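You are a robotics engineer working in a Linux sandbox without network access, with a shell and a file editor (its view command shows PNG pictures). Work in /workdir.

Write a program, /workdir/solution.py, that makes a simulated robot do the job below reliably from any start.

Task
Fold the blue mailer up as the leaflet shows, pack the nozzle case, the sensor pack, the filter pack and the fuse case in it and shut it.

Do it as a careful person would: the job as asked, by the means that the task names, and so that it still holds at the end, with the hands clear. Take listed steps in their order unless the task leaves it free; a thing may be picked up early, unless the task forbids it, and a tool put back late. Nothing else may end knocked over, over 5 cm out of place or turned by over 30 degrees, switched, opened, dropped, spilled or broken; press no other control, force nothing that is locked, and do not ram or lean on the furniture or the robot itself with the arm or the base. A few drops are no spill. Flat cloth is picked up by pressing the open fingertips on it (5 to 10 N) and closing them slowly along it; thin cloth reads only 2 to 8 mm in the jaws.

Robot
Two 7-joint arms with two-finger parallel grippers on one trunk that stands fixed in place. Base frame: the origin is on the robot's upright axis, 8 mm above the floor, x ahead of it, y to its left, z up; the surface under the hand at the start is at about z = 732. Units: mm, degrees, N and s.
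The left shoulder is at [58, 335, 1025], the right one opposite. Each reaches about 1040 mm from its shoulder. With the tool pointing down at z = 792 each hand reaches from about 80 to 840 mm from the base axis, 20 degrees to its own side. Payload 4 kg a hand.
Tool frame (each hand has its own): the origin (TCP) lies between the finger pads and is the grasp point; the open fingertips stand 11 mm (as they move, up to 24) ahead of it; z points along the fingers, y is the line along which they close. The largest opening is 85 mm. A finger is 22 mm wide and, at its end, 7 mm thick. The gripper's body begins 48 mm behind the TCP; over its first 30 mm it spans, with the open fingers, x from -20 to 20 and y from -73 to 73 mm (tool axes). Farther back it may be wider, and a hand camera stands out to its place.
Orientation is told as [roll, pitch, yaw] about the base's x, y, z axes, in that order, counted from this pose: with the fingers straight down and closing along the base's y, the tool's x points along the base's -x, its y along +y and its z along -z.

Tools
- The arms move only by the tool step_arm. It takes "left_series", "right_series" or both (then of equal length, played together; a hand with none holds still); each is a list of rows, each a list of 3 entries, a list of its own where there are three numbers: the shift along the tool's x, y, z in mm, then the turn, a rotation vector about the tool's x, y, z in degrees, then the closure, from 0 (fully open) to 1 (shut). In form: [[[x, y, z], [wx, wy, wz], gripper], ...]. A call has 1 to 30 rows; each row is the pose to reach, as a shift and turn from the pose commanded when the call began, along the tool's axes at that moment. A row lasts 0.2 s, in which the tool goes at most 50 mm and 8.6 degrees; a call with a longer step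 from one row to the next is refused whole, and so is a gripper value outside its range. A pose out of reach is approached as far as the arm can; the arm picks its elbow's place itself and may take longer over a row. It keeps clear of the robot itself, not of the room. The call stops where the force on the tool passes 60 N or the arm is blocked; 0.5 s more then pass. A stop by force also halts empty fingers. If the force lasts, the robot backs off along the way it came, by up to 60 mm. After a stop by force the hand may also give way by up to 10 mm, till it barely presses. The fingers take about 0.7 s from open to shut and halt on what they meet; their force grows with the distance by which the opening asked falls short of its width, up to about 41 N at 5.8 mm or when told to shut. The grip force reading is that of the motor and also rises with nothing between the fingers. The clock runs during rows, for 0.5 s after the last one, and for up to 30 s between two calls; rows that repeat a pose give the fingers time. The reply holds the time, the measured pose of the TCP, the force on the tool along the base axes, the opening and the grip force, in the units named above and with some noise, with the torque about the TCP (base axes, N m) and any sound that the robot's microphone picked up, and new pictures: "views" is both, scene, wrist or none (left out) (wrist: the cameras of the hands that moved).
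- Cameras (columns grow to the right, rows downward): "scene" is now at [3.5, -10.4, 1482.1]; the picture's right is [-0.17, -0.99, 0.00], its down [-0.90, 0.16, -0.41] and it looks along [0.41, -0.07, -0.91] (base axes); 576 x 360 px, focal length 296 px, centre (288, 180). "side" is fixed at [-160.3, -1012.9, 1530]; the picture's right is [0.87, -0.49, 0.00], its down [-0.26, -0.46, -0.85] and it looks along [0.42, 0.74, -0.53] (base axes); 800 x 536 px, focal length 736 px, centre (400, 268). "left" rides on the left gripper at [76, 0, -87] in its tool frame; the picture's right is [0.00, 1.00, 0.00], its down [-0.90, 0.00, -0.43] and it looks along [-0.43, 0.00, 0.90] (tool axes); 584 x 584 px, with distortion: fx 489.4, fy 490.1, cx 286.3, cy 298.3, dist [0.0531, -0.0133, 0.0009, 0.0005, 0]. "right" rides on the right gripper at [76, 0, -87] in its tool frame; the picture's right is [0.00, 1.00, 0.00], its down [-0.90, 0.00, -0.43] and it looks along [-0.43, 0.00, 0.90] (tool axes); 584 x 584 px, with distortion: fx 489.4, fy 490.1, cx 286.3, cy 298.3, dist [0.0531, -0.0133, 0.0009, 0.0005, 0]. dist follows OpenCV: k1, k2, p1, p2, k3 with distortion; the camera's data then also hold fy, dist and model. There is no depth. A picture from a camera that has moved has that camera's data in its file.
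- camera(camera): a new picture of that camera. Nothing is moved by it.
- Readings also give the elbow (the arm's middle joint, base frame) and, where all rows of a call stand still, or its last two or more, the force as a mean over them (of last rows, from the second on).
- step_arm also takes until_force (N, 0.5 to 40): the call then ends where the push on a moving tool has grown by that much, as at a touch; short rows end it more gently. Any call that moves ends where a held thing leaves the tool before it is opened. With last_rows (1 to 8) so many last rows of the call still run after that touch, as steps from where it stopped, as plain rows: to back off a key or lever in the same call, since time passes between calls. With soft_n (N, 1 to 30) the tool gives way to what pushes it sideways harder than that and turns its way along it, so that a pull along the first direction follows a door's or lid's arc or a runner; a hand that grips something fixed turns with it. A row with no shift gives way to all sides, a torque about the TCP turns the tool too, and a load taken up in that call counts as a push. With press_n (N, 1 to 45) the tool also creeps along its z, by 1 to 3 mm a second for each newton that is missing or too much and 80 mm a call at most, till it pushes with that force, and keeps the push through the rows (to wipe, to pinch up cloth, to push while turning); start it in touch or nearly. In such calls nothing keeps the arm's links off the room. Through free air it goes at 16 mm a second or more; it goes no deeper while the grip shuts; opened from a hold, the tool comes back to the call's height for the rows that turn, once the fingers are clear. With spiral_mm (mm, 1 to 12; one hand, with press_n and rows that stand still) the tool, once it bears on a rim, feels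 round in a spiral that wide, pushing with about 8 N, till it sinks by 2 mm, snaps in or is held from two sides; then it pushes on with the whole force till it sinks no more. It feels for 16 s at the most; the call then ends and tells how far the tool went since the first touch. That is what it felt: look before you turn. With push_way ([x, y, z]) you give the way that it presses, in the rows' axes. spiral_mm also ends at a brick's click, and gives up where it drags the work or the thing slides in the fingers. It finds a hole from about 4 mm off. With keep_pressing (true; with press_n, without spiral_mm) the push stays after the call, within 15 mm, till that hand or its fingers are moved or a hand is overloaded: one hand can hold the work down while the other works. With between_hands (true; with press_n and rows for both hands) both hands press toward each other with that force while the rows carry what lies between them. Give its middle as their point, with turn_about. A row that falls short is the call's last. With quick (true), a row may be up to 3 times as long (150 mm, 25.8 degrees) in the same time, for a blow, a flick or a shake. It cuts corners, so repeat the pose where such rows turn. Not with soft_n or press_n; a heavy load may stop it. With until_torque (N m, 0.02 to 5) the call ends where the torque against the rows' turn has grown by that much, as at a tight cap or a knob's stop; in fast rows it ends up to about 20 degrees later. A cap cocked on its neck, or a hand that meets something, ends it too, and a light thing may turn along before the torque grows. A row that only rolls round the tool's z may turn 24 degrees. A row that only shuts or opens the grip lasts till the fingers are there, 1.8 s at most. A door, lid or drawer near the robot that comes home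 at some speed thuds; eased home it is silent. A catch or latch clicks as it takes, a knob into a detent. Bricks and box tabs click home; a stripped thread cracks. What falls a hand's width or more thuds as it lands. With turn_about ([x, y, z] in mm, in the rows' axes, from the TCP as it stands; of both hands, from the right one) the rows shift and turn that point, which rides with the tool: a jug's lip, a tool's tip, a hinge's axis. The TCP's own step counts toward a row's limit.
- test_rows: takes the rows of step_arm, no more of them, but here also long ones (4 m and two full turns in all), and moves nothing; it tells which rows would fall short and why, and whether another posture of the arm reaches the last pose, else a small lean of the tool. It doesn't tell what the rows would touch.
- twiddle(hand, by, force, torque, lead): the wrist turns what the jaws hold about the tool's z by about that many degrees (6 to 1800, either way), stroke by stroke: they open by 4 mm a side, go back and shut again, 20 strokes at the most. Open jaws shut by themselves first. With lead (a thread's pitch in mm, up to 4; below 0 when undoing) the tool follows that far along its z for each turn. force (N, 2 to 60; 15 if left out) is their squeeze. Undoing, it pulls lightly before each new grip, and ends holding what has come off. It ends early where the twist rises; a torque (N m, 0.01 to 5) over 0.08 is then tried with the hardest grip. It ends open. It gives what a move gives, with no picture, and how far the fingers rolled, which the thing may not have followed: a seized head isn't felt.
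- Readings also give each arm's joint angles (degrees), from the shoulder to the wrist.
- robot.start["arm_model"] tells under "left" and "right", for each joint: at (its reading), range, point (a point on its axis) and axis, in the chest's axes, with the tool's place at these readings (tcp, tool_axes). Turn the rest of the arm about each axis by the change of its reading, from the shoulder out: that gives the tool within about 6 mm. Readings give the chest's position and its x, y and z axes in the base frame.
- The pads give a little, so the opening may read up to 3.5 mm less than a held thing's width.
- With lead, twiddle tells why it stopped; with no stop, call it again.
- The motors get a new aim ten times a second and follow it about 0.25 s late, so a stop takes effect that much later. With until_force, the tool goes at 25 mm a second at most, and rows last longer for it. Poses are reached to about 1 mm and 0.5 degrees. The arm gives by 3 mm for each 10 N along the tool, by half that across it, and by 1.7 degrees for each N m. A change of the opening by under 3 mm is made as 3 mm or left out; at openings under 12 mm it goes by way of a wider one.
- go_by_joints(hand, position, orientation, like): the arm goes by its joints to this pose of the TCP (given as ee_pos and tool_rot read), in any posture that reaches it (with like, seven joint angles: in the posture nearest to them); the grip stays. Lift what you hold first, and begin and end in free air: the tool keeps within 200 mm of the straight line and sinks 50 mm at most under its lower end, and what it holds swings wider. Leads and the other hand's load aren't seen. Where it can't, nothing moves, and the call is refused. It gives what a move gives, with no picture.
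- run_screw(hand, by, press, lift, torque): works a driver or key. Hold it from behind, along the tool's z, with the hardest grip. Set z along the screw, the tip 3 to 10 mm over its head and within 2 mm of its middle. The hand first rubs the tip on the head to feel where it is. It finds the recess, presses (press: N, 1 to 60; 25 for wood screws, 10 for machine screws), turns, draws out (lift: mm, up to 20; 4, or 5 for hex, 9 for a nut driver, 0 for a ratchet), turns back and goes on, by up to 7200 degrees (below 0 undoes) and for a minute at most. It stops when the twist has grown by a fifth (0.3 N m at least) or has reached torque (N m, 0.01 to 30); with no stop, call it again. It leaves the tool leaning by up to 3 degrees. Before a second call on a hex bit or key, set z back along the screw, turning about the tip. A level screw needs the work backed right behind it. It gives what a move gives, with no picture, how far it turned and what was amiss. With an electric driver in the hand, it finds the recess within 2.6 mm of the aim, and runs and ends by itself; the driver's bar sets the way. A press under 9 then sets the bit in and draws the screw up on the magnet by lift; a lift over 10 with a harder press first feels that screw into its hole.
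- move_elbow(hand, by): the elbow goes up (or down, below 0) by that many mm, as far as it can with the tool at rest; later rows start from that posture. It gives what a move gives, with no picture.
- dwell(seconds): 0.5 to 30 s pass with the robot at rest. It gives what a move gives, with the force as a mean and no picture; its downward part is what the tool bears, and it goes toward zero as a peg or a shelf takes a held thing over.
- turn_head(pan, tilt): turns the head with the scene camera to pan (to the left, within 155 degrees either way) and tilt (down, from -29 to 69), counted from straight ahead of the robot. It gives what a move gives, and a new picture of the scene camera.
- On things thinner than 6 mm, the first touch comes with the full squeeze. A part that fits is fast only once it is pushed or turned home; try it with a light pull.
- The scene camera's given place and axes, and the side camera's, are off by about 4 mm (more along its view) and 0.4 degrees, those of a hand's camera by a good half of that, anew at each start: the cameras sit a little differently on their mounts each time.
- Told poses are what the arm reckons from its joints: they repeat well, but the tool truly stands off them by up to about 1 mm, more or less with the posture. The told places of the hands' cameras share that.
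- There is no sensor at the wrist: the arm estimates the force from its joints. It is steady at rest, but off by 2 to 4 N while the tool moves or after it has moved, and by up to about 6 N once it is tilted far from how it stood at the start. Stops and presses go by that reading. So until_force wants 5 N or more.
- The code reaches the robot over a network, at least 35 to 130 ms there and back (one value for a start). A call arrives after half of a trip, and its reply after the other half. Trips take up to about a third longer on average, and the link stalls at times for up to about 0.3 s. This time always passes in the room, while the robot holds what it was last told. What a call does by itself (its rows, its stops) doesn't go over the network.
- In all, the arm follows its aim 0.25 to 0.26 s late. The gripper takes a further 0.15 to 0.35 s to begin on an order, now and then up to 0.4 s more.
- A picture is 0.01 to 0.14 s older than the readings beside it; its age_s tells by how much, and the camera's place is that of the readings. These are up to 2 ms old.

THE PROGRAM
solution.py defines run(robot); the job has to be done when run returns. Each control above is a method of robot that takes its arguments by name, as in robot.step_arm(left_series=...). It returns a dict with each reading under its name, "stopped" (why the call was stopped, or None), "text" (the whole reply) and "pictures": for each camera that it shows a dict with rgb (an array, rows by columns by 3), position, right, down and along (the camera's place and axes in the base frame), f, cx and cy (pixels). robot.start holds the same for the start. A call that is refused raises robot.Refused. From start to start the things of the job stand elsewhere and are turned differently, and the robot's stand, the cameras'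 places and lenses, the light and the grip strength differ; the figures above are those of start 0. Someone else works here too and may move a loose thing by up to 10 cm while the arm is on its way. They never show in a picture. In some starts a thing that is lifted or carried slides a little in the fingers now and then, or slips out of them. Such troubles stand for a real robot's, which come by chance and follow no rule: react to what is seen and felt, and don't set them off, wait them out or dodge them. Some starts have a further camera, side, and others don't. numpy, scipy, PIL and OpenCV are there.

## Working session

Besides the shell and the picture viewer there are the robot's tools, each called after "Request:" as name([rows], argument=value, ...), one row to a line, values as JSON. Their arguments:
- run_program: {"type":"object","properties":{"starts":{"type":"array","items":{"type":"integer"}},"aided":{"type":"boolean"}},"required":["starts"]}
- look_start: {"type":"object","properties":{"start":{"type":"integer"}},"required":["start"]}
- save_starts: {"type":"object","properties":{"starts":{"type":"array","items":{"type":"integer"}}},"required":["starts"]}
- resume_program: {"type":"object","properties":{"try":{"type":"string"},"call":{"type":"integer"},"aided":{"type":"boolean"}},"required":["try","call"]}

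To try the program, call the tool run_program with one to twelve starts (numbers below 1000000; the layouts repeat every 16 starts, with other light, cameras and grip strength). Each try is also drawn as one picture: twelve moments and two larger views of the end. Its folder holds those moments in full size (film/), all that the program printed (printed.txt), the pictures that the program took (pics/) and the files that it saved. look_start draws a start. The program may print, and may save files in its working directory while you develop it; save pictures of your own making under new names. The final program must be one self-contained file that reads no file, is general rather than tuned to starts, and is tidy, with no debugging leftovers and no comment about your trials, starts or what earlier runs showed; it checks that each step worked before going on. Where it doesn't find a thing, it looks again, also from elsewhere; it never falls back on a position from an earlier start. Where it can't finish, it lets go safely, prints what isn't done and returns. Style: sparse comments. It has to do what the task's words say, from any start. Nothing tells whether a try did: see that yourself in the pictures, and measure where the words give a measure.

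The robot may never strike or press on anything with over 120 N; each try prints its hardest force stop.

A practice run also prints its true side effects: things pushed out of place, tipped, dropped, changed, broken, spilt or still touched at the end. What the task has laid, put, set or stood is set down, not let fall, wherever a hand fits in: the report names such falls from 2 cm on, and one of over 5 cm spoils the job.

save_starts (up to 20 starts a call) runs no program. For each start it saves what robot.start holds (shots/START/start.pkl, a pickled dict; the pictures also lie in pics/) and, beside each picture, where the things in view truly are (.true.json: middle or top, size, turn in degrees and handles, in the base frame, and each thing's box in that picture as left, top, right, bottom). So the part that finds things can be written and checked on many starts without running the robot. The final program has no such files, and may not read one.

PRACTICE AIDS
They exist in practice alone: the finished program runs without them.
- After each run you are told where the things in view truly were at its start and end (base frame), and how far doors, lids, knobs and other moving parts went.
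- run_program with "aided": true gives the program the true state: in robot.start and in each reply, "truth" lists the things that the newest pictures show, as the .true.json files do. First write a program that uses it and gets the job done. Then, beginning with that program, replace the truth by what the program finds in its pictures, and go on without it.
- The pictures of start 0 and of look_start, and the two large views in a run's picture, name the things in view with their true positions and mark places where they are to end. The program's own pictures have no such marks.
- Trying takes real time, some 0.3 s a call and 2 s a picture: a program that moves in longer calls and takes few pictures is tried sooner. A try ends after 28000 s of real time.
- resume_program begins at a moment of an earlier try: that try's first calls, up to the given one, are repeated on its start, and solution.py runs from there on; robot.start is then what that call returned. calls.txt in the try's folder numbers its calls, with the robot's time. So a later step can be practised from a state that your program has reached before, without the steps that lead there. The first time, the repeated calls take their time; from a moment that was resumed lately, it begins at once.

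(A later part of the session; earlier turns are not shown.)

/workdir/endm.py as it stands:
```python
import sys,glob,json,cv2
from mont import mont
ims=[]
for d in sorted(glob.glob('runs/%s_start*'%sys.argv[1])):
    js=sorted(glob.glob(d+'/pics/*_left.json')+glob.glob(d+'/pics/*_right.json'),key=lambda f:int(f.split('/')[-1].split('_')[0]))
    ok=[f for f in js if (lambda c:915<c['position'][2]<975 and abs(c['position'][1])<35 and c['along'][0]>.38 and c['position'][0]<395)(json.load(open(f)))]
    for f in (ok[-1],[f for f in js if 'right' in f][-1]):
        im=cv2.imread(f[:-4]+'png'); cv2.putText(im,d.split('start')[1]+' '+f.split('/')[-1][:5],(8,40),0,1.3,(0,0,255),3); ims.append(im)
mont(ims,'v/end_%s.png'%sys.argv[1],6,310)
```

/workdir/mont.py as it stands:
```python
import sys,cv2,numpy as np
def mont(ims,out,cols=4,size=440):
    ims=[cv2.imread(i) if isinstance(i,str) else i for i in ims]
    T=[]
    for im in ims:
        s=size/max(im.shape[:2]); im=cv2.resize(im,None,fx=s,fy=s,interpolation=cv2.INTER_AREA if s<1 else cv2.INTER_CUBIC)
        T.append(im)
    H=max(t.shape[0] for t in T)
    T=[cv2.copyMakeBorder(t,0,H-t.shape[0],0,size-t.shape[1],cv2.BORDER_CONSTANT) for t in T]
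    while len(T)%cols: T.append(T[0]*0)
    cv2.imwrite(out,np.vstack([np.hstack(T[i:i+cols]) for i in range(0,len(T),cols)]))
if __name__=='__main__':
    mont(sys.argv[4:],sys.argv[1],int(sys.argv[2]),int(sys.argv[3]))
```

Request:
run_program(starts=[412,413,414,415,52006,52010,81732,81736])

```text
start 412: the program ran to its end; ended at 765 s after 487 calls; force stops 0; side effects: none; picture: runs/138_start412/film.png
truly, at the start (base frame, mm): blue mailer middle [523.0, 98.0, 734.0], turned 107.0 degrees; nozzle case middle [352.0, 352.0, 741.0], turned 169.0 degrees; blue mailer inside top [520.0, 96.0, 736.0], turned 107.0 degrees; sensor pack middle [491.0, 456.0, 741.0], turned 135.0 degrees; filter pack middle [368.0, -182.0, 741.0], turned -10.0 degrees; fuse case middle [450.0, -196.0, 741.0], turned -168.0 degrees; blue mailer left inner wall middle [578.0, -85.0, 734.0], turned to 0.0 degrees (shut 90.0, open 0.0); blue mailer left wall top middle [569.0, -55.0, 734.0], turned to 0.0 degrees (shut 90.0, open 0.0); blue mailer left outer wall middle [560.0, -24.0, 734.0], turned to -0.0 degrees (shut 90.0, open 0.0); blue mailer left back ear middle [477.0, -41.0, 734.0], turned to 0.0 degrees (shut 90.0, open 0.0); blue mailer left front ear middle [638.0, 7.0, 734.0], turned to -0.0 degrees (shut 90.0, open 0.0); blue mailer left lid wing middle [392.0, -54.0, 734.0], turned to 0.0 degrees (shut 90.0, open 0.0); blue mailer back wall middle [442.0, 73.0, 734.0], turned to -0.0 degrees (shut 90.0, open 0.0); blue mailer right inner wall middle [469.0, 280.0, 734.0], turned to 0.0 degrees (shut 90.0, open 0.0); blue mailer right wall top middle [478.0, 250.0, 734.0], turned to 0.0 degrees (shut 90.0, open 0.0); blue mailer right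 outer wall middle [487.0, 219.0, 734.0], turned to -0.0 degrees (shut 90.0, open 0.0)
truly, at the end (base frame, mm): blue mailer middle [456.0, -8.0, 734.0], turned -90.0 degrees; nozzle case middle [458.0, -65.0, 744.0], turned -1.0 degrees; blue mailer inside top [460.0, -8.0, 736.0], turned -90.0 degrees; sensor pack middle [458.0, 55.0, 744.0], turned 1.0 degrees; filter pack middle [481.0, -3.0, 744.0], turned 90.0 degrees; fuse case middle [438.0, -3.0, 744.0], turned -90.0 degrees; blue mailer left wall top middle [456.0, 87.0, 791.0], turned to 91.9 degrees (shut 90.0, open 0.0); blue mailer right wall top middle [456.0, -103.0, 791.0], turned to 92.7 degrees (shut 90.0, open 0.0); blue mailer left lid wing middle [456.0, 77.0, 768.0], turned to 94.7 degrees (shut 90.0, open 0.0); blue mailer left outer wall middle [456.0, 90.0, 763.0], turned to 89.5 degrees (shut 90.0, open 0.0); blue mailer right lid wing middle [457.0, -93.0, 768.0], turned to 96.8 degrees (shut 90.0, open 0.0); blue mailer right outer wall middle [456.0, -107.0, 763.0], turned to 89.5 degrees (shut 90.0, open 0.0); blue mailer left inner wall middle [456.0, 83.0, 763.0], turned to 87.4 degrees (shut 90.0, open 0.0); blue mailer left front ear middle [424.0, 87.0, 762.0], turned to 89.5 degrees (shut 90.0, open 0.0); blue mailer right inner wall middle [456.0, -99.0, 763.0], turned to 86.5 degrees (shut 90.0, open 0.0); blue mailer right front ear middle [424.0, -103.0, 762.0], turned to 89.5 degrees (shut 90.0, open 0.0)
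truly, parts that move: blue mailer left inner wall turns from 90 (shut) to 0 (open) degrees: 0 at the start, 0 to 101 on the way, 87.4 at the end; blue mailer left wall top turns from 90 (shut) to 0 (open) degrees: 0 at the start, 0 to 98.2 on the way, 91.9 at the end; blue mailer left outer wall turns from 90 (shut) to 0 (open) degrees: -0 at the start, -0 to 90.4 on the way, 89.5 at the end; blue mailer left back ear turns from 90 (shut) to 0 (open) degrees: 0 at the start, -58.9 to 161 on the way, 89.5 at the end; blue mailer left front ear turns from 90 (shut) to 0 (open) degrees: -0 at the start, -22.1 to 159.9 on the way, 89.5 at the end; blue mailer left lid wing turns from 90 (shut) to 0 (open) degrees: 0 at the start, 0 to 165.3 on the way, 94.7 at the end; blue mailer back wall turns from 90 (shut) to 0 (open) degrees: -0 at the start, -0 to 155.1 on the way, 90.9 at the end; blue mailer right inner wall turns from 90 (shut) to 0 (open) degrees: 0 at the start, 0 to 109.1 on the way, 86.5 at the end
The mailer is folded, packed and shut.

start 413: the program ran to its end; ended at 722 s after 473 calls; force stops 0; side effects: none; picture: runs/138_start413/film.png
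truly, at the start (base frame, mm): blue mailer middle [507.0, 91.0, 738.0], turned -179.0 degrees; nozzle case middle [687.0, 251.0, 745.0], turned -117.0 degrees; blue mailer inside top [507.0, 87.0, 740.0], turned -179.0 degrees; sensor pack middle [491.0, 280.0, 745.0], turned -47.0 degrees; filter pack middle [645.0, -293.0, 745.0], turned -80.0 degrees; fuse case middle [362.0, -270.0, 745.0], turned 20.0 degrees; blue mailer tuck flap middle [512.0, -157.0, 738.0], turned to -0.0 degrees (shut 90.0, open 0.0); blue mailer lid middle [510.0, -77.0, 738.0], turned to -0.0 degrees (shut 90.0, open 0.0); blue mailer left lid wing middle [618.0, -76.0, 738.0], turned to 0.0 degrees (shut 90.0, open 0.0); blue mailer right lid wing middle [402.0, -80.0, 738.0], turned to 0.0 degrees (shut 90.0, open 0.0); blue mailer back wall middle [508.0, 6.0, 738.0], turned to -0.0 degrees (shut 90.0, open 0.0); blue mailer front wall middle [505.0, 176.0, 738.0], turned to 0.0 degrees (shut 90.0, open 0.0); blue mailer right front ear middle [385.0, 173.0, 738.0], turned to -0.0 degrees (shut 90.0, open 0.0); blue mailer left back ear middle [628.0, 10.0, 738.0], turned to 0.0 degrees (shut 90.0, open 0.0); blue mailer right back ear middle [389.0, 5.0, 738.0], turned to 0.0 degrees (shut 90.0, open 0.0); blue mailer left front ear middle [625.0, 178.0, 738.0], turned to -0.0 degrees (shut 90.0, open 0.0)
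truly, at the end (base frame, mm): blue mailer middle [443.0, -6.0, 738.0], turned -91.0 degrees; nozzle case middle [445.0, -63.0, 748.0], turned 178.0 degrees; blue mailer inside top [447.0, -6.0, 740.0], turned -91.0 degrees; sensor pack middle [446.0, 57.0, 748.0], turned 180.0 degrees; filter pack middle [470.0, -2.0, 748.0], turned 89.0 degrees; fuse case middle [427.0, -1.0, 748.0], turned 89.0 degrees; blue mailer left wall top middle [445.0, 90.0, 795.0], turned to 91.8 degrees (shut 90.0, open 0.0); blue mailer right wall top middle [442.0, -101.0, 795.0], turned to 93.0 degrees (shut 90.0, open 0.0); blue mailer left lid wing middle [445.0, 81.0, 772.0], turned to 91.6 degrees (shut 90.0, open 0.0); blue mailer left outer wall middle [445.0, 93.0, 767.0], turned to 89.5 degrees (shut 90.0, open 0.0); blue mailer right lid wing middle [443.0, -91.0, 772.0], turned to 94.5 degrees (shut 90.0, open 0.0); blue mailer right outer wall middle [442.0, -104.0, 767.0], turned to 89.5 degrees (shut 90.0, open 0.0); blue mailer left inner wall middle [445.0, 86.0, 767.0], turned to 87.5 degrees (shut 90.0, open 0.0); blue mailer left front ear middle [413.0, 90.0, 766.0], turned to 89.5 degrees (shut 90.0, open 0.0); blue mailer right inner wall middle [442.0, -97.0, 767.0], turned to 86.3 degrees (shut 90.0, open 0.0); blue mailer right front ear middle [410.0, -100.0, 766.0], turned to 89.5 degrees (shut 90.0, open 0.0)
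truly, parts that move: blue mailer tuck flap turns from 90 (shut) to 0 (open) degrees: -0 at the start, -0 to 95.7 on the way, 88.1 at the end; blue mailer lid turns from 90 (shut) to 0 (open) degrees: -0 at the start, -68.7 to 91.4 on the way, 91.4 at the end; blue mailer left lid wing turns from 90 (shut) to 0 (open) degrees: 0 at the start, 0 to 162.7 on the way, 91.6 at the end; blue mailer right lid wing turns from 90 (shut) to 0 (open) degrees: 0 at the start, 0 to 166.4 on the way, 94.5 at the end; blue mailer back wall turns from 90 (shut) to 0 (open) degrees: -0 at the start, -0 to 158 on the way, 91 at the end; blue mailer front wall turns from 90 (shut) to 0 (open) degrees: 0 at the start, 0 to 143.7 on the way, 89.3 at the end; blue mailer right front ear turns from 90 (shut) to 0 (open) degrees: -0 at the start, -20.5 to 160.4 on the way, 89.5 at the end; blue mailer left back ear turns from 90 (shut) to 0 (open) degrees: 0 at the start, -68.2 to 159.2 on the way, 89.5 at the end
The mailer is folded, packed and shut.

start 414: the program ran to its end; ended at 728 s after 494 calls; force stops 0; side effects: none; picture: runs/138_start414/film.png
truly, at the start (base frame, mm): blue mailer middle [544.0, 34.0, 748.0], turned -101.0 degrees; nozzle case middle [778.0, 274.0, 754.0], turned -15.0 degrees; blue mailer inside top [548.0, 34.0, 749.0], turned -101.0 degrees; sensor pack middle [649.0, 326.0, 755.0], turned -52.0 degrees; filter pack middle [415.0, -312.0, 754.0], turned 150.0 degrees; fuse case middle [515.0, -245.0, 754.0], turned -119.0 degrees; blue mailer right inner wall middle [509.0, -152.0, 748.0], turned to 0.0 degrees (shut 90.0, open 0.0); blue mailer right wall top middle [514.0, -122.0, 748.0], turned to 0.0 degrees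 (shut 90.0, open 0.0); blue mailer right outer wall middle [520.0, -90.0, 748.0], turned to -0.0 degrees (shut 90.0, open 0.0); blue mailer right front ear middle [440.0, -68.0, 748.0], turned to -0.0 degrees (shut 90.0, open 0.0); blue mailer right back ear middle [604.0, -99.0, 748.0], turned to 0.0 degrees (shut 90.0, open 0.0); blue mailer left front ear middle [485.0, 168.0, 748.0], turned to -0.0 degrees (shut 90.0, open 0.0); blue mailer left inner wall middle [580.0, 221.0, 748.0], turned to 0.0 degrees (shut 90.0, open 0.0); blue mailer left wall top middle [574.0, 190.0, 748.0], turned to 0.0 degrees (shut 90.0, open 0.0); blue mailer left outer wall middle [568.0, 159.0, 748.0], turned to -0.0 degrees (shut 90.0, open 0.0); blue mailer right lid wing middle [690.0, -103.0, 748.0], turned to 0.0 degrees (shut 90.0, open 0.0)
truly, at the end (base frame, mm): blue mailer middle [466.0, -5.0, 748.0], turned -90.0 degrees; nozzle case middle [469.0, -63.0, 757.0], turned 180.0 degrees; blue mailer inside top [470.0, -5.0, 749.0], turned -90.0 degrees; sensor pack middle [467.0, 59.0, 758.0], turned -180.0 degrees; filter pack middle [491.0, 0.0, 757.0], turned -90.0 degrees; fuse case middle [447.0, 0.0, 757.0], turned 90.0 degrees; blue mailer right wall top middle [466.0, -100.0, 805.0], turned to 92.6 degrees (shut 90.0, open 0.0); blue mailer left wall top middle [467.0, 90.0, 805.0], turned to 91.9 degrees (shut 90.0, open 0.0); blue mailer right lid wing middle [466.0, -90.0, 782.0], turned to 96.5 degrees (shut 90.0, open 0.0); blue mailer left lid wing middle [467.0, 80.0, 782.0], turned to 94.9 degrees (shut 90.0, open 0.0); blue mailer right outer wall middle [466.0, -104.0, 777.0], turned to 89.5 degrees (shut 90.0, open 0.0); blue mailer left outer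 wall middle [467.0, 93.0, 777.0], turned to 89.5 degrees (shut 90.0, open 0.0); blue mailer right inner wall middle [466.0, -96.0, 777.0], turned to 86.6 degrees (shut 90.0, open 0.0); blue mailer left inner wall middle [467.0, 86.0, 777.0], turned to 87.4 degrees (shut 90.0, open 0.0); blue mailer left front ear middle [435.0, 90.0, 775.0], turned to 89.5 degrees (shut 90.0, open 0.0); blue mailer right front ear middle [434.0, -100.0, 775.0], turned to 89.5 degrees (shut 90.0, open 0.0)
truly, parts that move: blue mailer right inner wall turns from 90 (shut) to 0 (open) degrees: 0 at the start, 0 to 110 on the way, 86.6 at the end; blue mailer right wall top turns from 90 (shut) to 0 (open) degrees: 0 at the start, 0 to 98.7 on the way, 92.6 at the end; blue mailer right outer wall turns from 90 (shut) to 0 (open) degrees: -0 at the start, -0 to 90.5 on the way, 89.5 at the end; blue mailer right front ear turns from 90 (shut) to 0 (open) degrees: -0 at the start, -16.2 to 162.4 on the way, 89.5 at the end; blue mailer right back ear turns from 90 (shut) to 0 (open) degrees: 0 at the start, -36.1 to 161 on the way, 89.5 at the end; blue mailer left front ear turns from 90 (shut) to 0 (open) degrees: -0 at the start, -16.2 to 159.7 on the way, 89.5 at the end; blue mailer left inner wall turns from 90 (shut) to 0 (open) degrees: 0 at the start, 0 to 100.9 on the way, 87.4 at the end; blue mailer left wall top turns from 90 (shut) to 0 (open) degrees: 0 at the start, 0 to 98.5 on the way, 91.9 at the end
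The mailer is folded, packed and shut.

start 415: the program ran to its end; ended at 717 s after 460 calls; force stops 0; side effects: none; picture: runs/138_start415/film.png
truly, at the start (base frame, mm): blue mailer middle [530.0, -27.0, 744.0], turned -130.0 degrees; nozzle case middle [427.0, 334.0, 750.0], turned -32.0 degrees; blue mailer inside top [533.0, -30.0, 745.0], turned -130.0 degrees; sensor pack middle [428.0, 240.0, 751.0], turned -134.0 degrees; filter pack middle [462.0, -331.0, 750.0], turned 120.0 degrees; fuse case middle [665.0, -325.0, 750.0], turned -69.0 degrees; blue mailer left front ear middle [544.0, 118.0, 744.0], turned to -0.0 degrees (shut 90.0, open 0.0); blue mailer left inner wall middle [653.0, 118.0, 744.0], turned to 0.0 degrees (shut 90.0, open 0.0); blue mailer left wall top middle [633.0, 94.0, 744.0], turned to 0.0 degrees (shut 90.0, open 0.0); blue mailer right inner wall middle [406.0, -172.0, 744.0], turned to 0.0 degrees (shut 90.0, open 0.0); blue mailer right wall top middle [427.0, -148.0, 744.0], turned to 0.0 degrees (shut 90.0, open 0.0); blue mailer right outer wall middle [447.0, -124.0, 744.0], turned to -0.0 degrees (shut 90.0, open 0.0); blue mailer left outer wall middle [612.0, 70.0, 744.0], turned to -0.0 degrees (shut 90.0, open 0.0); blue mailer right back ear middle [516.0, -172.0, 744.0], turned to 0.0 degrees (shut 90.0, open 0.0); blue mailer right front ear middle [388.0, -64.0, 744.0], turned to -0.0 degrees (shut 90.0, open 0.0); blue mailer front wall middle [465.0, 28.0, 744.0], turned to 0.0 degrees (shut 90.0, open 0.0)
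truly, at the end (base frame, mm): blue mailer middle [466.0, -5.0, 744.0], turned -89.0 degrees; nozzle case middle [468.0, -63.0, 753.0], turned -180.0 degrees; blue mailer inside top [470.0, -5.0, 745.0], turned -89.0 degrees; filter pack middle [488.0, -1.0, 753.0], turned -90.0 degrees; fuse case middle [448.0, -2.0, 753.0], turned 90.0 degrees; blue mailer right wall top middle [466.0, -100.0, 800.0], turned to 93.5 degrees (shut 90.0, open 0.0); blue mailer left wall top middle [465.0, 91.0, 801.0], turned to 91.3 degrees (shut 90.0, open 0.0); blue mailer left lid wing middle [465.0, 82.0, 777.0], turned to 91.5 degrees (shut 90.0, open 0.0); blue mailer right lid wing middle [467.0, -90.0, 777.0], turned to 95.1 degrees (shut 90.0, open 0.0); blue mailer right outer wall middle [467.0, -103.0, 772.0], turned to 89.5 degrees (shut 90.0, open 0.0); blue mailer left outer wall middle [465.0, 94.0, 772.0], turned to 89.5 degrees (shut 90.0, open 0.0); blue mailer left inner wall middle [465.0, 87.0, 772.0], turned to 87.9 degrees (shut 90.0, open 0.0); blue mailer right inner wall middle [466.0, -96.0, 772.0], turned to 85.7 degrees (shut 90.0, open 0.0); blue mailer right front ear middle [435.0, -100.0, 771.0], turned to 89.5 degrees (shut 90.0, open 0.0); blue mailer left front ear middle [433.0, 90.0, 771.0], turned to 89.5 degrees (shut 90.0, open 0.0); blue mailer left back ear middle [496.0, 91.0, 770.0], turned to 89.5 degrees (shut 90.0, open 0.0)
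truly, parts that move: blue mailer left front ear turns from 90 (shut) to 0 (open) degrees: -0 at the start, -18.2 to 159.6 on the way, 89.5 at the end; blue mailer left inner wall turns from 90 (shut) to 0 (open) degrees: 0 at the start, 0 to 109.6 on the way, 87.9 at the end; blue mailer left wall top turns from 90 (shut) to 0 (open) degrees: 0 at the start, 0 to 98.8 on the way, 91.3 at the end; blue mailer right inner wall turns from 90 (shut) to 0 (open) degrees: 0 at the start, 0 to 100.9 on the way, 85.7 at the end; blue mailer right wall top turns from 90 (shut) to 0 (open) degrees: 0 at the start, 0 to 99.4 on the way, 93.5 at the end; blue mailer right outer wall turns from 90 (shut) to 0 (open) degrees: -0 at the start, -0 to 90.5 on the way, 89.5 at the end; blue mailer left outer wall turns from 90 (shut) to 0 (open) degrees: -0 at the start, -0 to 90.5 on the way, 89.5 at the end; blue mailer right back ear turns from 90 (shut) to 0 (open) degrees: 0 at the start, -33.8 to 160.3 on the way, 89.5 at the end
The mailer is folded, packed and shut.

start 52006: the program ran to its end; ended at 834 s after 531 calls; force stops 0; side effects: none; picture: runs/138_start52006/film.png
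truly, at the start (base frame, mm): blue mailer middle [467.0, -77.0, 749.0], turned -80.0 degrees; nozzle case middle [408.0, 214.0, 755.0], turned 73.0 degrees; blue mailer inside top [471.0, -76.0, 750.0], turned -80.0 degrees; sensor pack middle [508.0, 181.0, 756.0], turned 95.0 degrees; filter pack middle [337.0, -460.0, 755.0], turned -88.0 degrees; fuse case middle [543.0, -375.0, 755.0], turned -143.0 degrees; blue mailer left outer wall middle [445.0, 48.0, 749.0], turned to -0.0 degrees (shut 90.0, open 0.0); blue mailer left wall top middle [440.0, 80.0, 749.0], turned to 0.0 degrees (shut 90.0, open 0.0); blue mailer left inner wall middle [434.0, 111.0, 749.0], turned to 0.0 degrees (shut 90.0, open 0.0); blue mailer left back ear middle [529.0, 56.0, 749.0], turned to 0.0 degrees (shut 90.0, open 0.0); blue mailer left front ear middle [364.0, 27.0, 749.0], turned to -0.0 degrees (shut 90.0, open 0.0); blue mailer right inner wall middle [501.0, -264.0, 749.0], turned to 0.0 degrees (shut 90.0, open 0.0); blue mailer right wall top middle [495.0, -233.0, 749.0], turned to 0.0 degrees (shut 90.0, open 0.0); blue mailer back wall middle [551.0, -62.0, 749.0], turned to -0.0 degrees (shut 90.0, open 0.0); blue mailer left lid wing middle [615.0, 59.0, 749.0], turned to 0.0 degrees (shut 90.0, open 0.0); blue mailer front wall middle [384.0, -91.0, 749.0], turned to 0.0 degrees (shut 90.0, open 0.0)
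truly, at the end (base frame, mm): blue mailer middle [442.0, 0.0, 749.0], turned -89.0 degrees; nozzle case middle [443.0, -58.0, 758.0], turned 0.0 degrees; blue mailer inside top [446.0, 0.0, 750.0], turned -89.0 degrees; sensor pack middle [440.0, 61.0, 759.0], turned 2.0 degrees; filter pack middle [466.0, 4.0, 758.0], turned 90.0 degrees; fuse case middle [424.0, 3.0, 758.0], turned -89.0 degrees; blue mailer left wall top middle [441.0, 95.0, 806.0], turned to 91.7 degrees (shut 90.0, open 0.0); blue mailer right wall top middle [442.0, -96.0, 806.0], turned to 93.6 degrees (shut 90.0, open 0.0); blue mailer left lid wing middle [441.0, 86.0, 783.0], turned to 90.8 degrees (shut 90.0, open 0.0); blue mailer right lid wing middle [443.0, -86.0, 783.0], turned to 94.2 degrees (shut 90.0, open 0.0); blue mailer left outer wall middle [441.0, 98.0, 778.0], turned to 89.5 degrees (shut 90.0, open 0.0); blue mailer right outer wall middle [443.0, -99.0, 778.0], turned to 89.5 degrees (shut 90.0, open 0.0); blue mailer left inner wall middle [441.0, 91.0, 778.0], turned to 87.6 degrees (shut 90.0, open 0.0); blue mailer right inner wall middle [442.0, -92.0, 777.0], turned to 85.6 degrees (shut 90.0, open 0.0); blue mailer right front ear middle [411.0, -96.0, 776.0], turned to 89.5 degrees (shut 90.0, open 0.0); blue mailer left front ear middle [409.0, 95.0, 776.0], turned to 89.5 degrees (shut 90.0, open 0.0)
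truly, parts that move: blue mailer left outer wall turns from 90 (shut) to 0 (open) degrees: -0 at the start, -0 to 90.5 on the way, 89.5 at the end; blue mailer left wall top turns from 90 (shut) to 0 (open) degrees: 0 at the start, 0 to 99 on the way, 91.7 at the end; blue mailer left inner wall turns from 90 (shut) to 0 (open) degrees: 0 at the start, 0 to 105 on the way, 87.6 at the end; blue mailer left back ear turns from 90 (shut) to 0 (open) degrees: 0 at the start, -53.2 to 160.2 on the way, 89.5 at the end; blue mailer left front ear turns from 90 (shut) to 0 (open) degrees: -0 at the start, -21.8 to 160.4 on the way, 89.5 at the end; blue mailer right inner wall turns from 90 (shut) to 0 (open) degrees: 0 at the start, 0 to 104 on the way, 85.6 at the end; blue mailer right wall top turns from 90 (shut) to 0 (open) degrees: 0 at the start, 0 to 99 on the way, 93.6 at the end; blue mailer back wall turns from 90 (shut) to 0 (open) degrees: -0 at the start, -0 to 153.5 on the way, 90.9 at the end
Setback: stopped in row 10 (left hand): the held thing left the tool; the commanded pose is now the measured one
Setback: stopped in row 19 (right hand): the held thing left the tool; the commanded pose is now the measured one
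The mailer is folded, packed and shut.

start 52010: the program ran to its end; ended at 694 s after 462 calls; force stops 0; side effects: none; picture: runs/138_start52010/film.png
truly, at the start (base frame, mm): blue mailer middle [538.0, 18.0, 741.0], turned -175.0 degrees; nozzle case middle [432.0, 307.0, 748.0], turned 39.0 degrees; blue mailer inside top [538.0, 14.0, 743.0], turned -175.0 degrees; sensor pack middle [598.0, 303.0, 748.0], turned -131.0 degrees; filter pack middle [379.0, -230.0, 748.0], turned 130.0 degrees; fuse case middle [552.0, -352.0, 748.0], turned 171.0 degrees; blue mailer front wall middle [531.0, 102.0, 741.0], turned to 0.0 degrees (shut 90.0, open 0.0); blue mailer right front ear middle [412.0, 92.0, 741.0], turned to -0.0 degrees (shut 90.0, open 0.0); blue mailer left front ear middle [651.0, 111.0, 741.0], turned to -0.0 degrees (shut 90.0, open 0.0); blue mailer right outer wall middle [411.0, 8.0, 741.0], turned to -0.0 degrees (shut 90.0, open 0.0); blue mailer left outer wall middle [664.0, 28.0, 741.0], turned to -0.0 degrees (shut 90.0, open 0.0); blue mailer right wall top middle [379.0, 5.0, 741.0], turned to 0.0 degrees (shut 90.0, open 0.0); blue mailer right lid wing middle [444.0, -159.0, 741.0], turned to 0.0 degrees (shut 90.0, open 0.0); blue mailer left wall top middle [696.0, 31.0, 741.0], turned to 0.0 degrees (shut 90.0, open 0.0); blue mailer right inner wall middle [348.0, 3.0, 741.0], turned to 0.0 degrees (shut 90.0, open 0.0); blue mailer right back ear middle [425.0, -75.0, 741.0], turned to 0.0 degrees (shut 90.0, open 0.0)
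truly, at the end (base frame, mm): blue mailer middle [446.0, 0.0, 741.0], turned -91.0 degrees; nozzle case middle [449.0, -59.0, 751.0], turned 180.0 degrees; blue mailer inside top [450.0, 0.0, 743.0], turned -91.0 degrees; sensor pack middle [450.0, 62.0, 751.0], turned 180.0 degrees; filter pack middle [472.0, 3.0, 751.0], turned -91.0 degrees; fuse case middle [429.0, 4.0, 751.0], turned -91.0 degrees; blue mailer left wall top middle [447.0, 95.0, 798.0], turned to 92.3 degrees (shut 90.0, open 0.0); blue mailer right wall top middle [445.0, -96.0, 798.0], turned to 92.9 degrees (shut 90.0, open 0.0); blue mailer left lid wing middle [448.0, 86.0, 775.0], turned to 92.1 degrees (shut 90.0, open 0.0); blue mailer right lid wing middle [446.0, -85.0, 775.0], turned to 96.9 degrees (shut 90.0, open 0.0); blue mailer left outer wall middle [447.0, 98.0, 770.0], turned to 89.5 degrees (shut 90.0, open 0.0); blue mailer right outer wall middle [445.0, -99.0, 770.0], turned to 89.5 degrees (shut 90.0, open 0.0); blue mailer left inner wall middle [447.0, 91.0, 770.0], turned to 87.0 degrees (shut 90.0, open 0.0); blue mailer right inner wall middle [445.0, -92.0, 770.0], turned to 86.3 degrees (shut 90.0, open 0.0); blue mailer left front ear middle [416.0, 95.0, 769.0], turned to 89.5 degrees (shut 90.0, open 0.0); blue mailer right front ear middle [413.0, -95.0, 769.0], turned to 89.5 degrees (shut 90.0, open 0.0)
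truly, parts that move: blue mailer front wall turns from 90 (shut) to 0 (open) degrees: 0 at the start, 0 to 143.7 on the way, 89.4 at the end; blue mailer right front ear turns from 90 (shut) to 0 (open) degrees: -0 at the start, -20.6 to 162.8 on the way, 89.5 at the end; blue mailer left front ear turns from 90 (shut) to 0 (open) degrees: -0 at the start, -20.6 to 159.5 on the way, 89.5 at the end; blue mailer right outer wall turns from 90 (shut) to 0 (open) degrees: -0 at the start, -0 to 90.5 on the way, 89.5 at the end; blue mailer left outer wall turns from 90 (shut) to 0 (open) degrees: -0 at the start, -0 to 90.4 on the way, 89.5 at the end; blue mailer right wall top turns from 90 (shut) to 0 (open) degrees: 0 at the start, 0 to 99.1 on the way, 92.9 at the end; blue mailer right lid wing turns from 90 (shut) to 0 (open) degrees: 0 at the start, 0 to 169.5 on the way, 96.9 at the end; blue mailer left wall top turns from 90 (shut) to 0 (open) degrees: 0 at the start, 0 to 99 on the way, 92.3 at the end
The mailer is folded, packed and shut.

start 81732: the program ran to its end; ended at 735 s after 507 calls; force stops 0; side effects: none; picture: runs/138_start81732/film.png
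truly, at the start (base frame, mm): blue mailer middle [511.0, 222.0, 735.0], turned -174.0 degrees; nozzle case middle [335.0, 392.0, 742.0], turned 86.0 degrees; blue mailer inside top [512.0, 218.0, 737.0], turned -174.0 degrees; sensor pack middle [400.0, 384.0, 742.0], turned -79.0 degrees; filter pack middle [336.0, 89.0, 742.0], turned -86.0 degrees; fuse case middle [372.0, -98.0, 742.0], turned 74.0 degrees; blue mailer right lid wing middle [423.0, 41.0, 735.0], turned to 0.0 degrees (shut 90.0, open 0.0); blue mailer right back ear middle [402.0, 125.0, 735.0], turned to 0.0 degrees (shut 90.0, open 0.0); blue mailer front wall middle [502.0, 306.0, 735.0], turned to 0.0 degrees (shut 90.0, open 0.0); blue mailer left front ear middle [621.0, 318.0, 735.0], turned to -0.0 degrees (shut 90.0, open 0.0); blue mailer lid middle [530.0, 54.0, 735.0], turned to -0.0 degrees (shut 90.0, open 0.0); blue mailer tuck flap middle [539.0, -25.0, 735.0], turned to -0.0 degrees (shut 90.0, open 0.0); blue mailer back wall middle [521.0, 137.0, 735.0], turned to -0.0 degrees (shut 90.0, open 0.0); blue mailer right wall top middle [353.0, 204.0, 735.0], turned to 0.0 degrees (shut 90.0, open 0.0); blue mailer right outer wall middle [385.0, 208.0, 735.0], turned to -0.0 degrees (shut 90.0, open 0.0); blue mailer right inner wall middle [322.0, 201.0, 735.0], turned to 0.0 degrees (shut 90.0, open 0.0)
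truly, at the end (base frame, mm): blue mailer middle [435.0, -4.0, 735.0], turned -91.0 degrees; nozzle case middle [436.0, -61.0, 745.0], turned -3.0 degrees; blue mailer inside top [439.0, -4.0, 737.0], turned -91.0 degrees; sensor pack middle [437.0, 58.0, 745.0], turned -180.0 degrees; filter pack middle [460.0, -1.0, 745.0], turned 89.0 degrees; fuse case middle [417.0, 1.0, 745.0], turned -91.0 degrees; blue mailer right wall top middle [433.0, -99.0, 792.0], turned to 92.6 degrees (shut 90.0, open 0.0); blue mailer left wall top middle [436.0, 92.0, 792.0], turned to 92.7 degrees (shut 90.0, open 0.0); blue mailer left lid wing middle [437.0, 83.0, 769.0], turned to 90.6 degrees (shut 90.0, open 0.0); blue mailer right lid wing middle [434.0, -90.0, 769.0], turned to 92.5 degrees (shut 90.0, open 0.0); blue mailer right outer wall middle [433.0, -102.0, 764.0], turned to 89.5 degrees (shut 90.0, open 0.0); blue mailer left outer wall middle [436.0, 95.0, 764.0], turned to 89.5 degrees (shut 90.0, open 0.0); blue mailer right inner wall middle [433.0, -95.0, 764.0], turned to 86.7 degrees (shut 90.0, open 0.0); blue mailer left inner wall middle [436.0, 88.0, 764.0], turned to 86.6 degrees (shut 90.0, open 0.0); blue mailer left front ear middle [404.0, 92.0, 763.0], turned to 89.5 degrees (shut 90.0, open 0.0); blue mailer right front ear middle [401.0, -98.0, 763.0], turned to 89.5 degrees (shut 90.0, open 0.0)
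truly, parts that move: blue mailer right lid wing turns from 90 (shut) to 0 (open) degrees: 0 at the start, 0 to 162.3 on the way, 92.5 at the end; blue mailer right back ear turns from 90 (shut) to 0 (open) degrees: 0 at the start, -58.2 to 157.1 on the way, 89.5 at the end; blue mailer front wall turns from 90 (shut) to 0 (open) degrees: 0 at the start, 0 to 143.2 on the way, 89.4 at the end; blue mailer left front ear turns from 90 (shut) to 0 (open) degrees: -0 at the start, -19 to 159 on the way, 89.5 at the end; blue mailer lid turns from 90 (shut) to 0 (open) degrees: -0 at the start, -65.4 to 91.5 on the way, 91.5 at the end; blue mailer tuck flap turns from 90 (shut) to 0 (open) degrees: -0 at the start, -0 to 95.9 on the way, 88 at the end; blue mailer back wall turns from 90 (shut) to 0 (open) degrees: -0 at the start, -0 to 155 on the way, 90.9 at the end; blue mailer right wall top turns from 90 (shut) to 0 (open) degrees: 0 at the start, 0 to 99 on the way, 92.6 at the end
The mailer is folded, packed and shut.

start 81736: the program ran to its end; ended at 789 s after 527 calls; force stops 0; side effects: none; picture: runs/138_start81736/film.png
truly, at the start (base frame, mm): blue mailer middle [613.0, -193.0, 745.0], turned 84.0 degrees; nozzle case middle [374.0, 267.0, 751.0], turned -135.0 degrees; blue mailer inside top [609.0, -193.0, 746.0], turned 84.0 degrees; sensor pack middle [479.0, 301.0, 752.0], turned 118.0 degrees; filter pack middle [330.0, -300.0, 751.0], turned -45.0 degrees; fuse case middle [393.0, -434.0, 751.0], turned 176.0 degrees; blue mailer left back ear middle [517.0, -303.0, 745.0], turned to 0.0 degrees (shut 90.0, open 0.0); blue mailer left inner wall middle [592.0, -382.0, 745.0], turned to 0.0 degrees (shut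 90.0, open 0.0); blue mailer left wall top middle [595.0, -351.0, 745.0], turned to 0.0 degrees (shut 90.0, open 0.0); blue mailer left lid wing middle [433.0, -282.0, 745.0], turned to 0.0 degrees (shut 90.0, open 0.0); blue mailer left outer wall middle [599.0, -320.0, 745.0], turned to -0.0 degrees (shut 90.0, open 0.0); blue mailer right lid wing middle [456.0, -68.0, 745.0], turned to 0.0 degrees (shut 90.0, open 0.0); blue mailer left front ear middle [683.0, -322.0, 745.0], turned to -0.0 degrees (shut 90.0, open 0.0); blue mailer back wall middle [528.0, -184.0, 745.0], turned to -0.0 degrees (shut 90.0, open 0.0); blue mailer lid middle [445.0, -175.0, 745.0], turned to -0.0 degrees (shut 90.0, open 0.0); blue mailer right back ear middle [543.0, -65.0, 745.0], turned to 0.0 degrees (shut 90.0, open 0.0)
truly, at the end (base frame, mm): blue mailer middle [448.0, -9.0, 745.0], turned -89.0 degrees; nozzle case middle [453.0, -67.0, 754.0], turned -179.0 degrees; blue mailer inside top [452.0, -9.0, 746.0], turned -89.0 degrees; sensor pack middle [450.0, 53.0, 755.0], turned 3.0 degrees; filter pack middle [476.0, -4.0, 754.0], turned 91.0 degrees; fuse case middle [431.0, -5.0, 754.0], turned -88.0 degrees; blue mailer right wall top middle [450.0, -104.0, 802.0], turned to 93.1 degrees (shut 90.0, open 0.0); blue mailer left wall top middle [446.0, 86.0, 802.0], turned to 91.7 degrees (shut 90.0, open 0.0); blue mailer right lid wing middle [451.0, -93.0, 779.0], turned to 97.0 degrees (shut 90.0, open 0.0); blue mailer right outer wall middle [450.0, -108.0, 774.0], turned to 89.5 degrees (shut 90.0, open 0.0); blue mailer left lid wing middle [447.0, 78.0, 779.0], turned to 90.5 degrees (shut 90.0, open 0.0); blue mailer left outer wall middle [446.0, 90.0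, 774.0], turned to 89.5 degrees (shut 90.0, open 0.0); blue mailer right inner wall middle [450.0, -100.0, 774.0], turned to 86.1 degrees (shut 90.0, open 0.0); blue mailer right front ear middle [418.0, -105.0, 772.0], turned to 89.5 degrees (shut 90.0, open 0.0); blue mailer left inner wall middle [446.0, 82.0, 774.0], turned to 87.6 degrees (shut 90.0, open 0.0); blue mailer left front ear middle [414.0, 85.0, 772.0], turned to 89.5 degrees (shut 90.0, open 0.0)
truly, parts that move: blue mailer left back ear turns from 90 (shut) to 0 (open) degrees: 0 at the start, -59 to 160 on the way, 89.5 at the end; blue mailer left inner wall turns from 90 (shut) to 0 (open) degrees: 0 at the start, 0 to 102.8 on the way, 87.6 at the end; blue mailer left wall top turns from 90 (shut) to 0 (open) degrees: 0 at the start, 0 to 99.1 on the way, 91.7 at the end; blue mailer left lid wing turns from 90 (shut) to 0 (open) degrees: 0 at the start, 0 to 159.6 on the way, 90.5 at the end; blue mailer left outer wall turns from 90 (shut) to 0 (open) degrees: -0 at the start, -0 to 90.5 on the way, 89.5 at the end; blue mailer right lid wing turns from 90 (shut) to 0 (open) degrees: 0 at the start, 0 to 171.3 on the way, 97 at the end; blue mailer left front ear turns from 90 (shut) to 0 (open) degrees: -0 at the start, -20.9 to 158.8 on the way, 89.5 at the end; blue mailer back wall turns from 90 (shut) to 0 (open) degrees: -0 at the start, -0 to 155.2 on the way, 91 at the end
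The mailer is folded, packed and shut.
```

```bash
cd /workdir && python3 endm.py 138; cmp solution.py keep/solution_135.py && cmp solution.py runs/138_start412/solution.py && echo final-in-place; grep -c "left the tool" runs/13[58]_*/printed.txt | grep -v ":0"; grep -h Setback runs/13[58]_*/printed.txt | grep -v "left the tool"; grep -n "^import\|^from\|print(" solution.py
```

```text
final-in-place
runs/135_start400/printed.txt:2
runs/135_start401/printed.txt:2
runs/135_start403/printed.txt:1
runs/135_start404/printed.txt:1
runs/135_start407/printed.txt:1
runs/135_start410/printed.txt:1
runs/138_start52006/printed.txt:2
Setback: stopped in row 3 (right hand): the force on the tool passed its limit at 60 N (the readings are from after the stop); the commanded pose is now the measured one
Setback: the mailer has moved
2:import itertools
3:import re
4:from contextlib import suppress
5:from functools import partial
7:import cv2
8:import numpy as np
9:from scipy import ndimage, optimize
10:from scipy.spatial import cKDTree
11:from scipy.spatial.transform import Rotation
1529:    def footprint(self, name):
1563:        corners = self.footprint(name)
1577:            middle, width = self.footprint(name).mean(0), np.ptp(self.footprint(name)[:, 0])
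1669:        corners, spot = self.footprint(name), vec(*SPOTS[name][0])
1690:        return max(SIDE[hand] * self.footprint(name)[:, 0]) > room
1696:            middle = self.footprint(name).mean(0)
1727:            print('Setback:', trouble)
1750:            print('Not done:', ', '.join(what for what, _, _ in steps[i:]))
1752:    print('The mailer is folded, packed and shut.')
```

View /workdir/v/end_138.png

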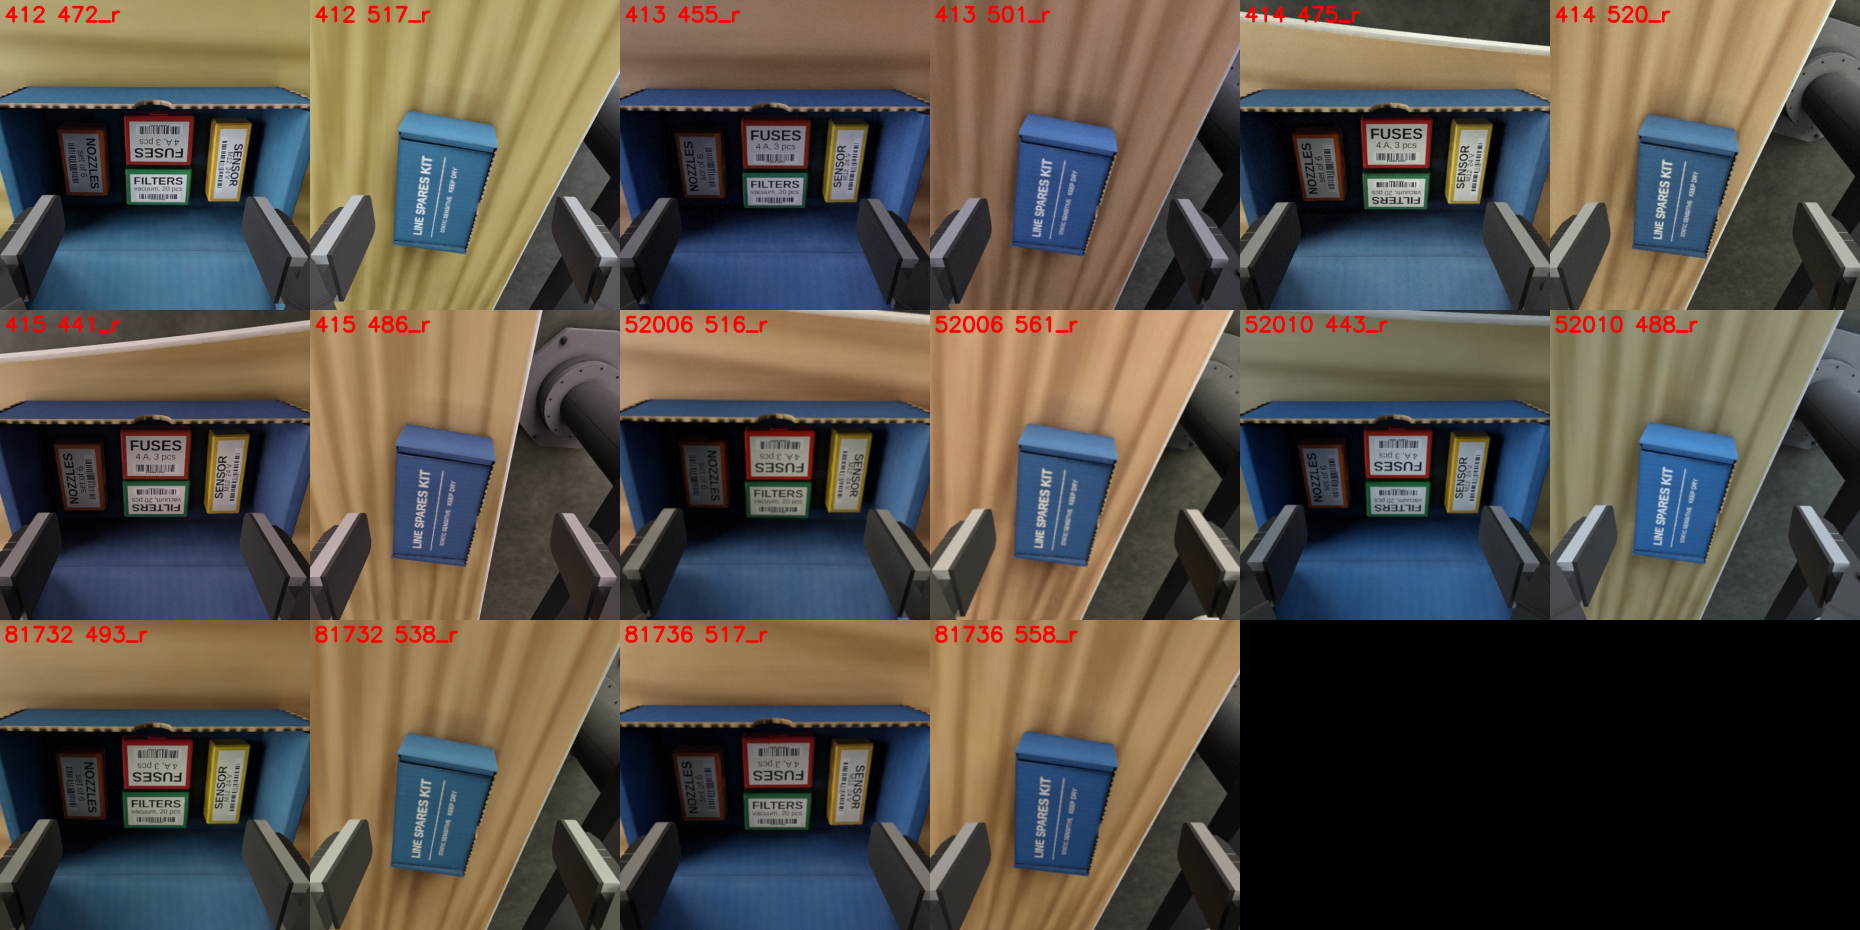

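```bash
cd /workdir && for d in runs/135_* runs/138_*; do cmp -s solution.py $d/solution.py || echo "differs: $d"; done; python3 -m py_compile solution.py && echo compiled; grep -l "folded, packed and shut" runs/13[58]_*/printed.txt | wc -l; cat runs/13[58]_*/printed.txt | grep -c "left the tool"
```

```text
compiled
20
10
```

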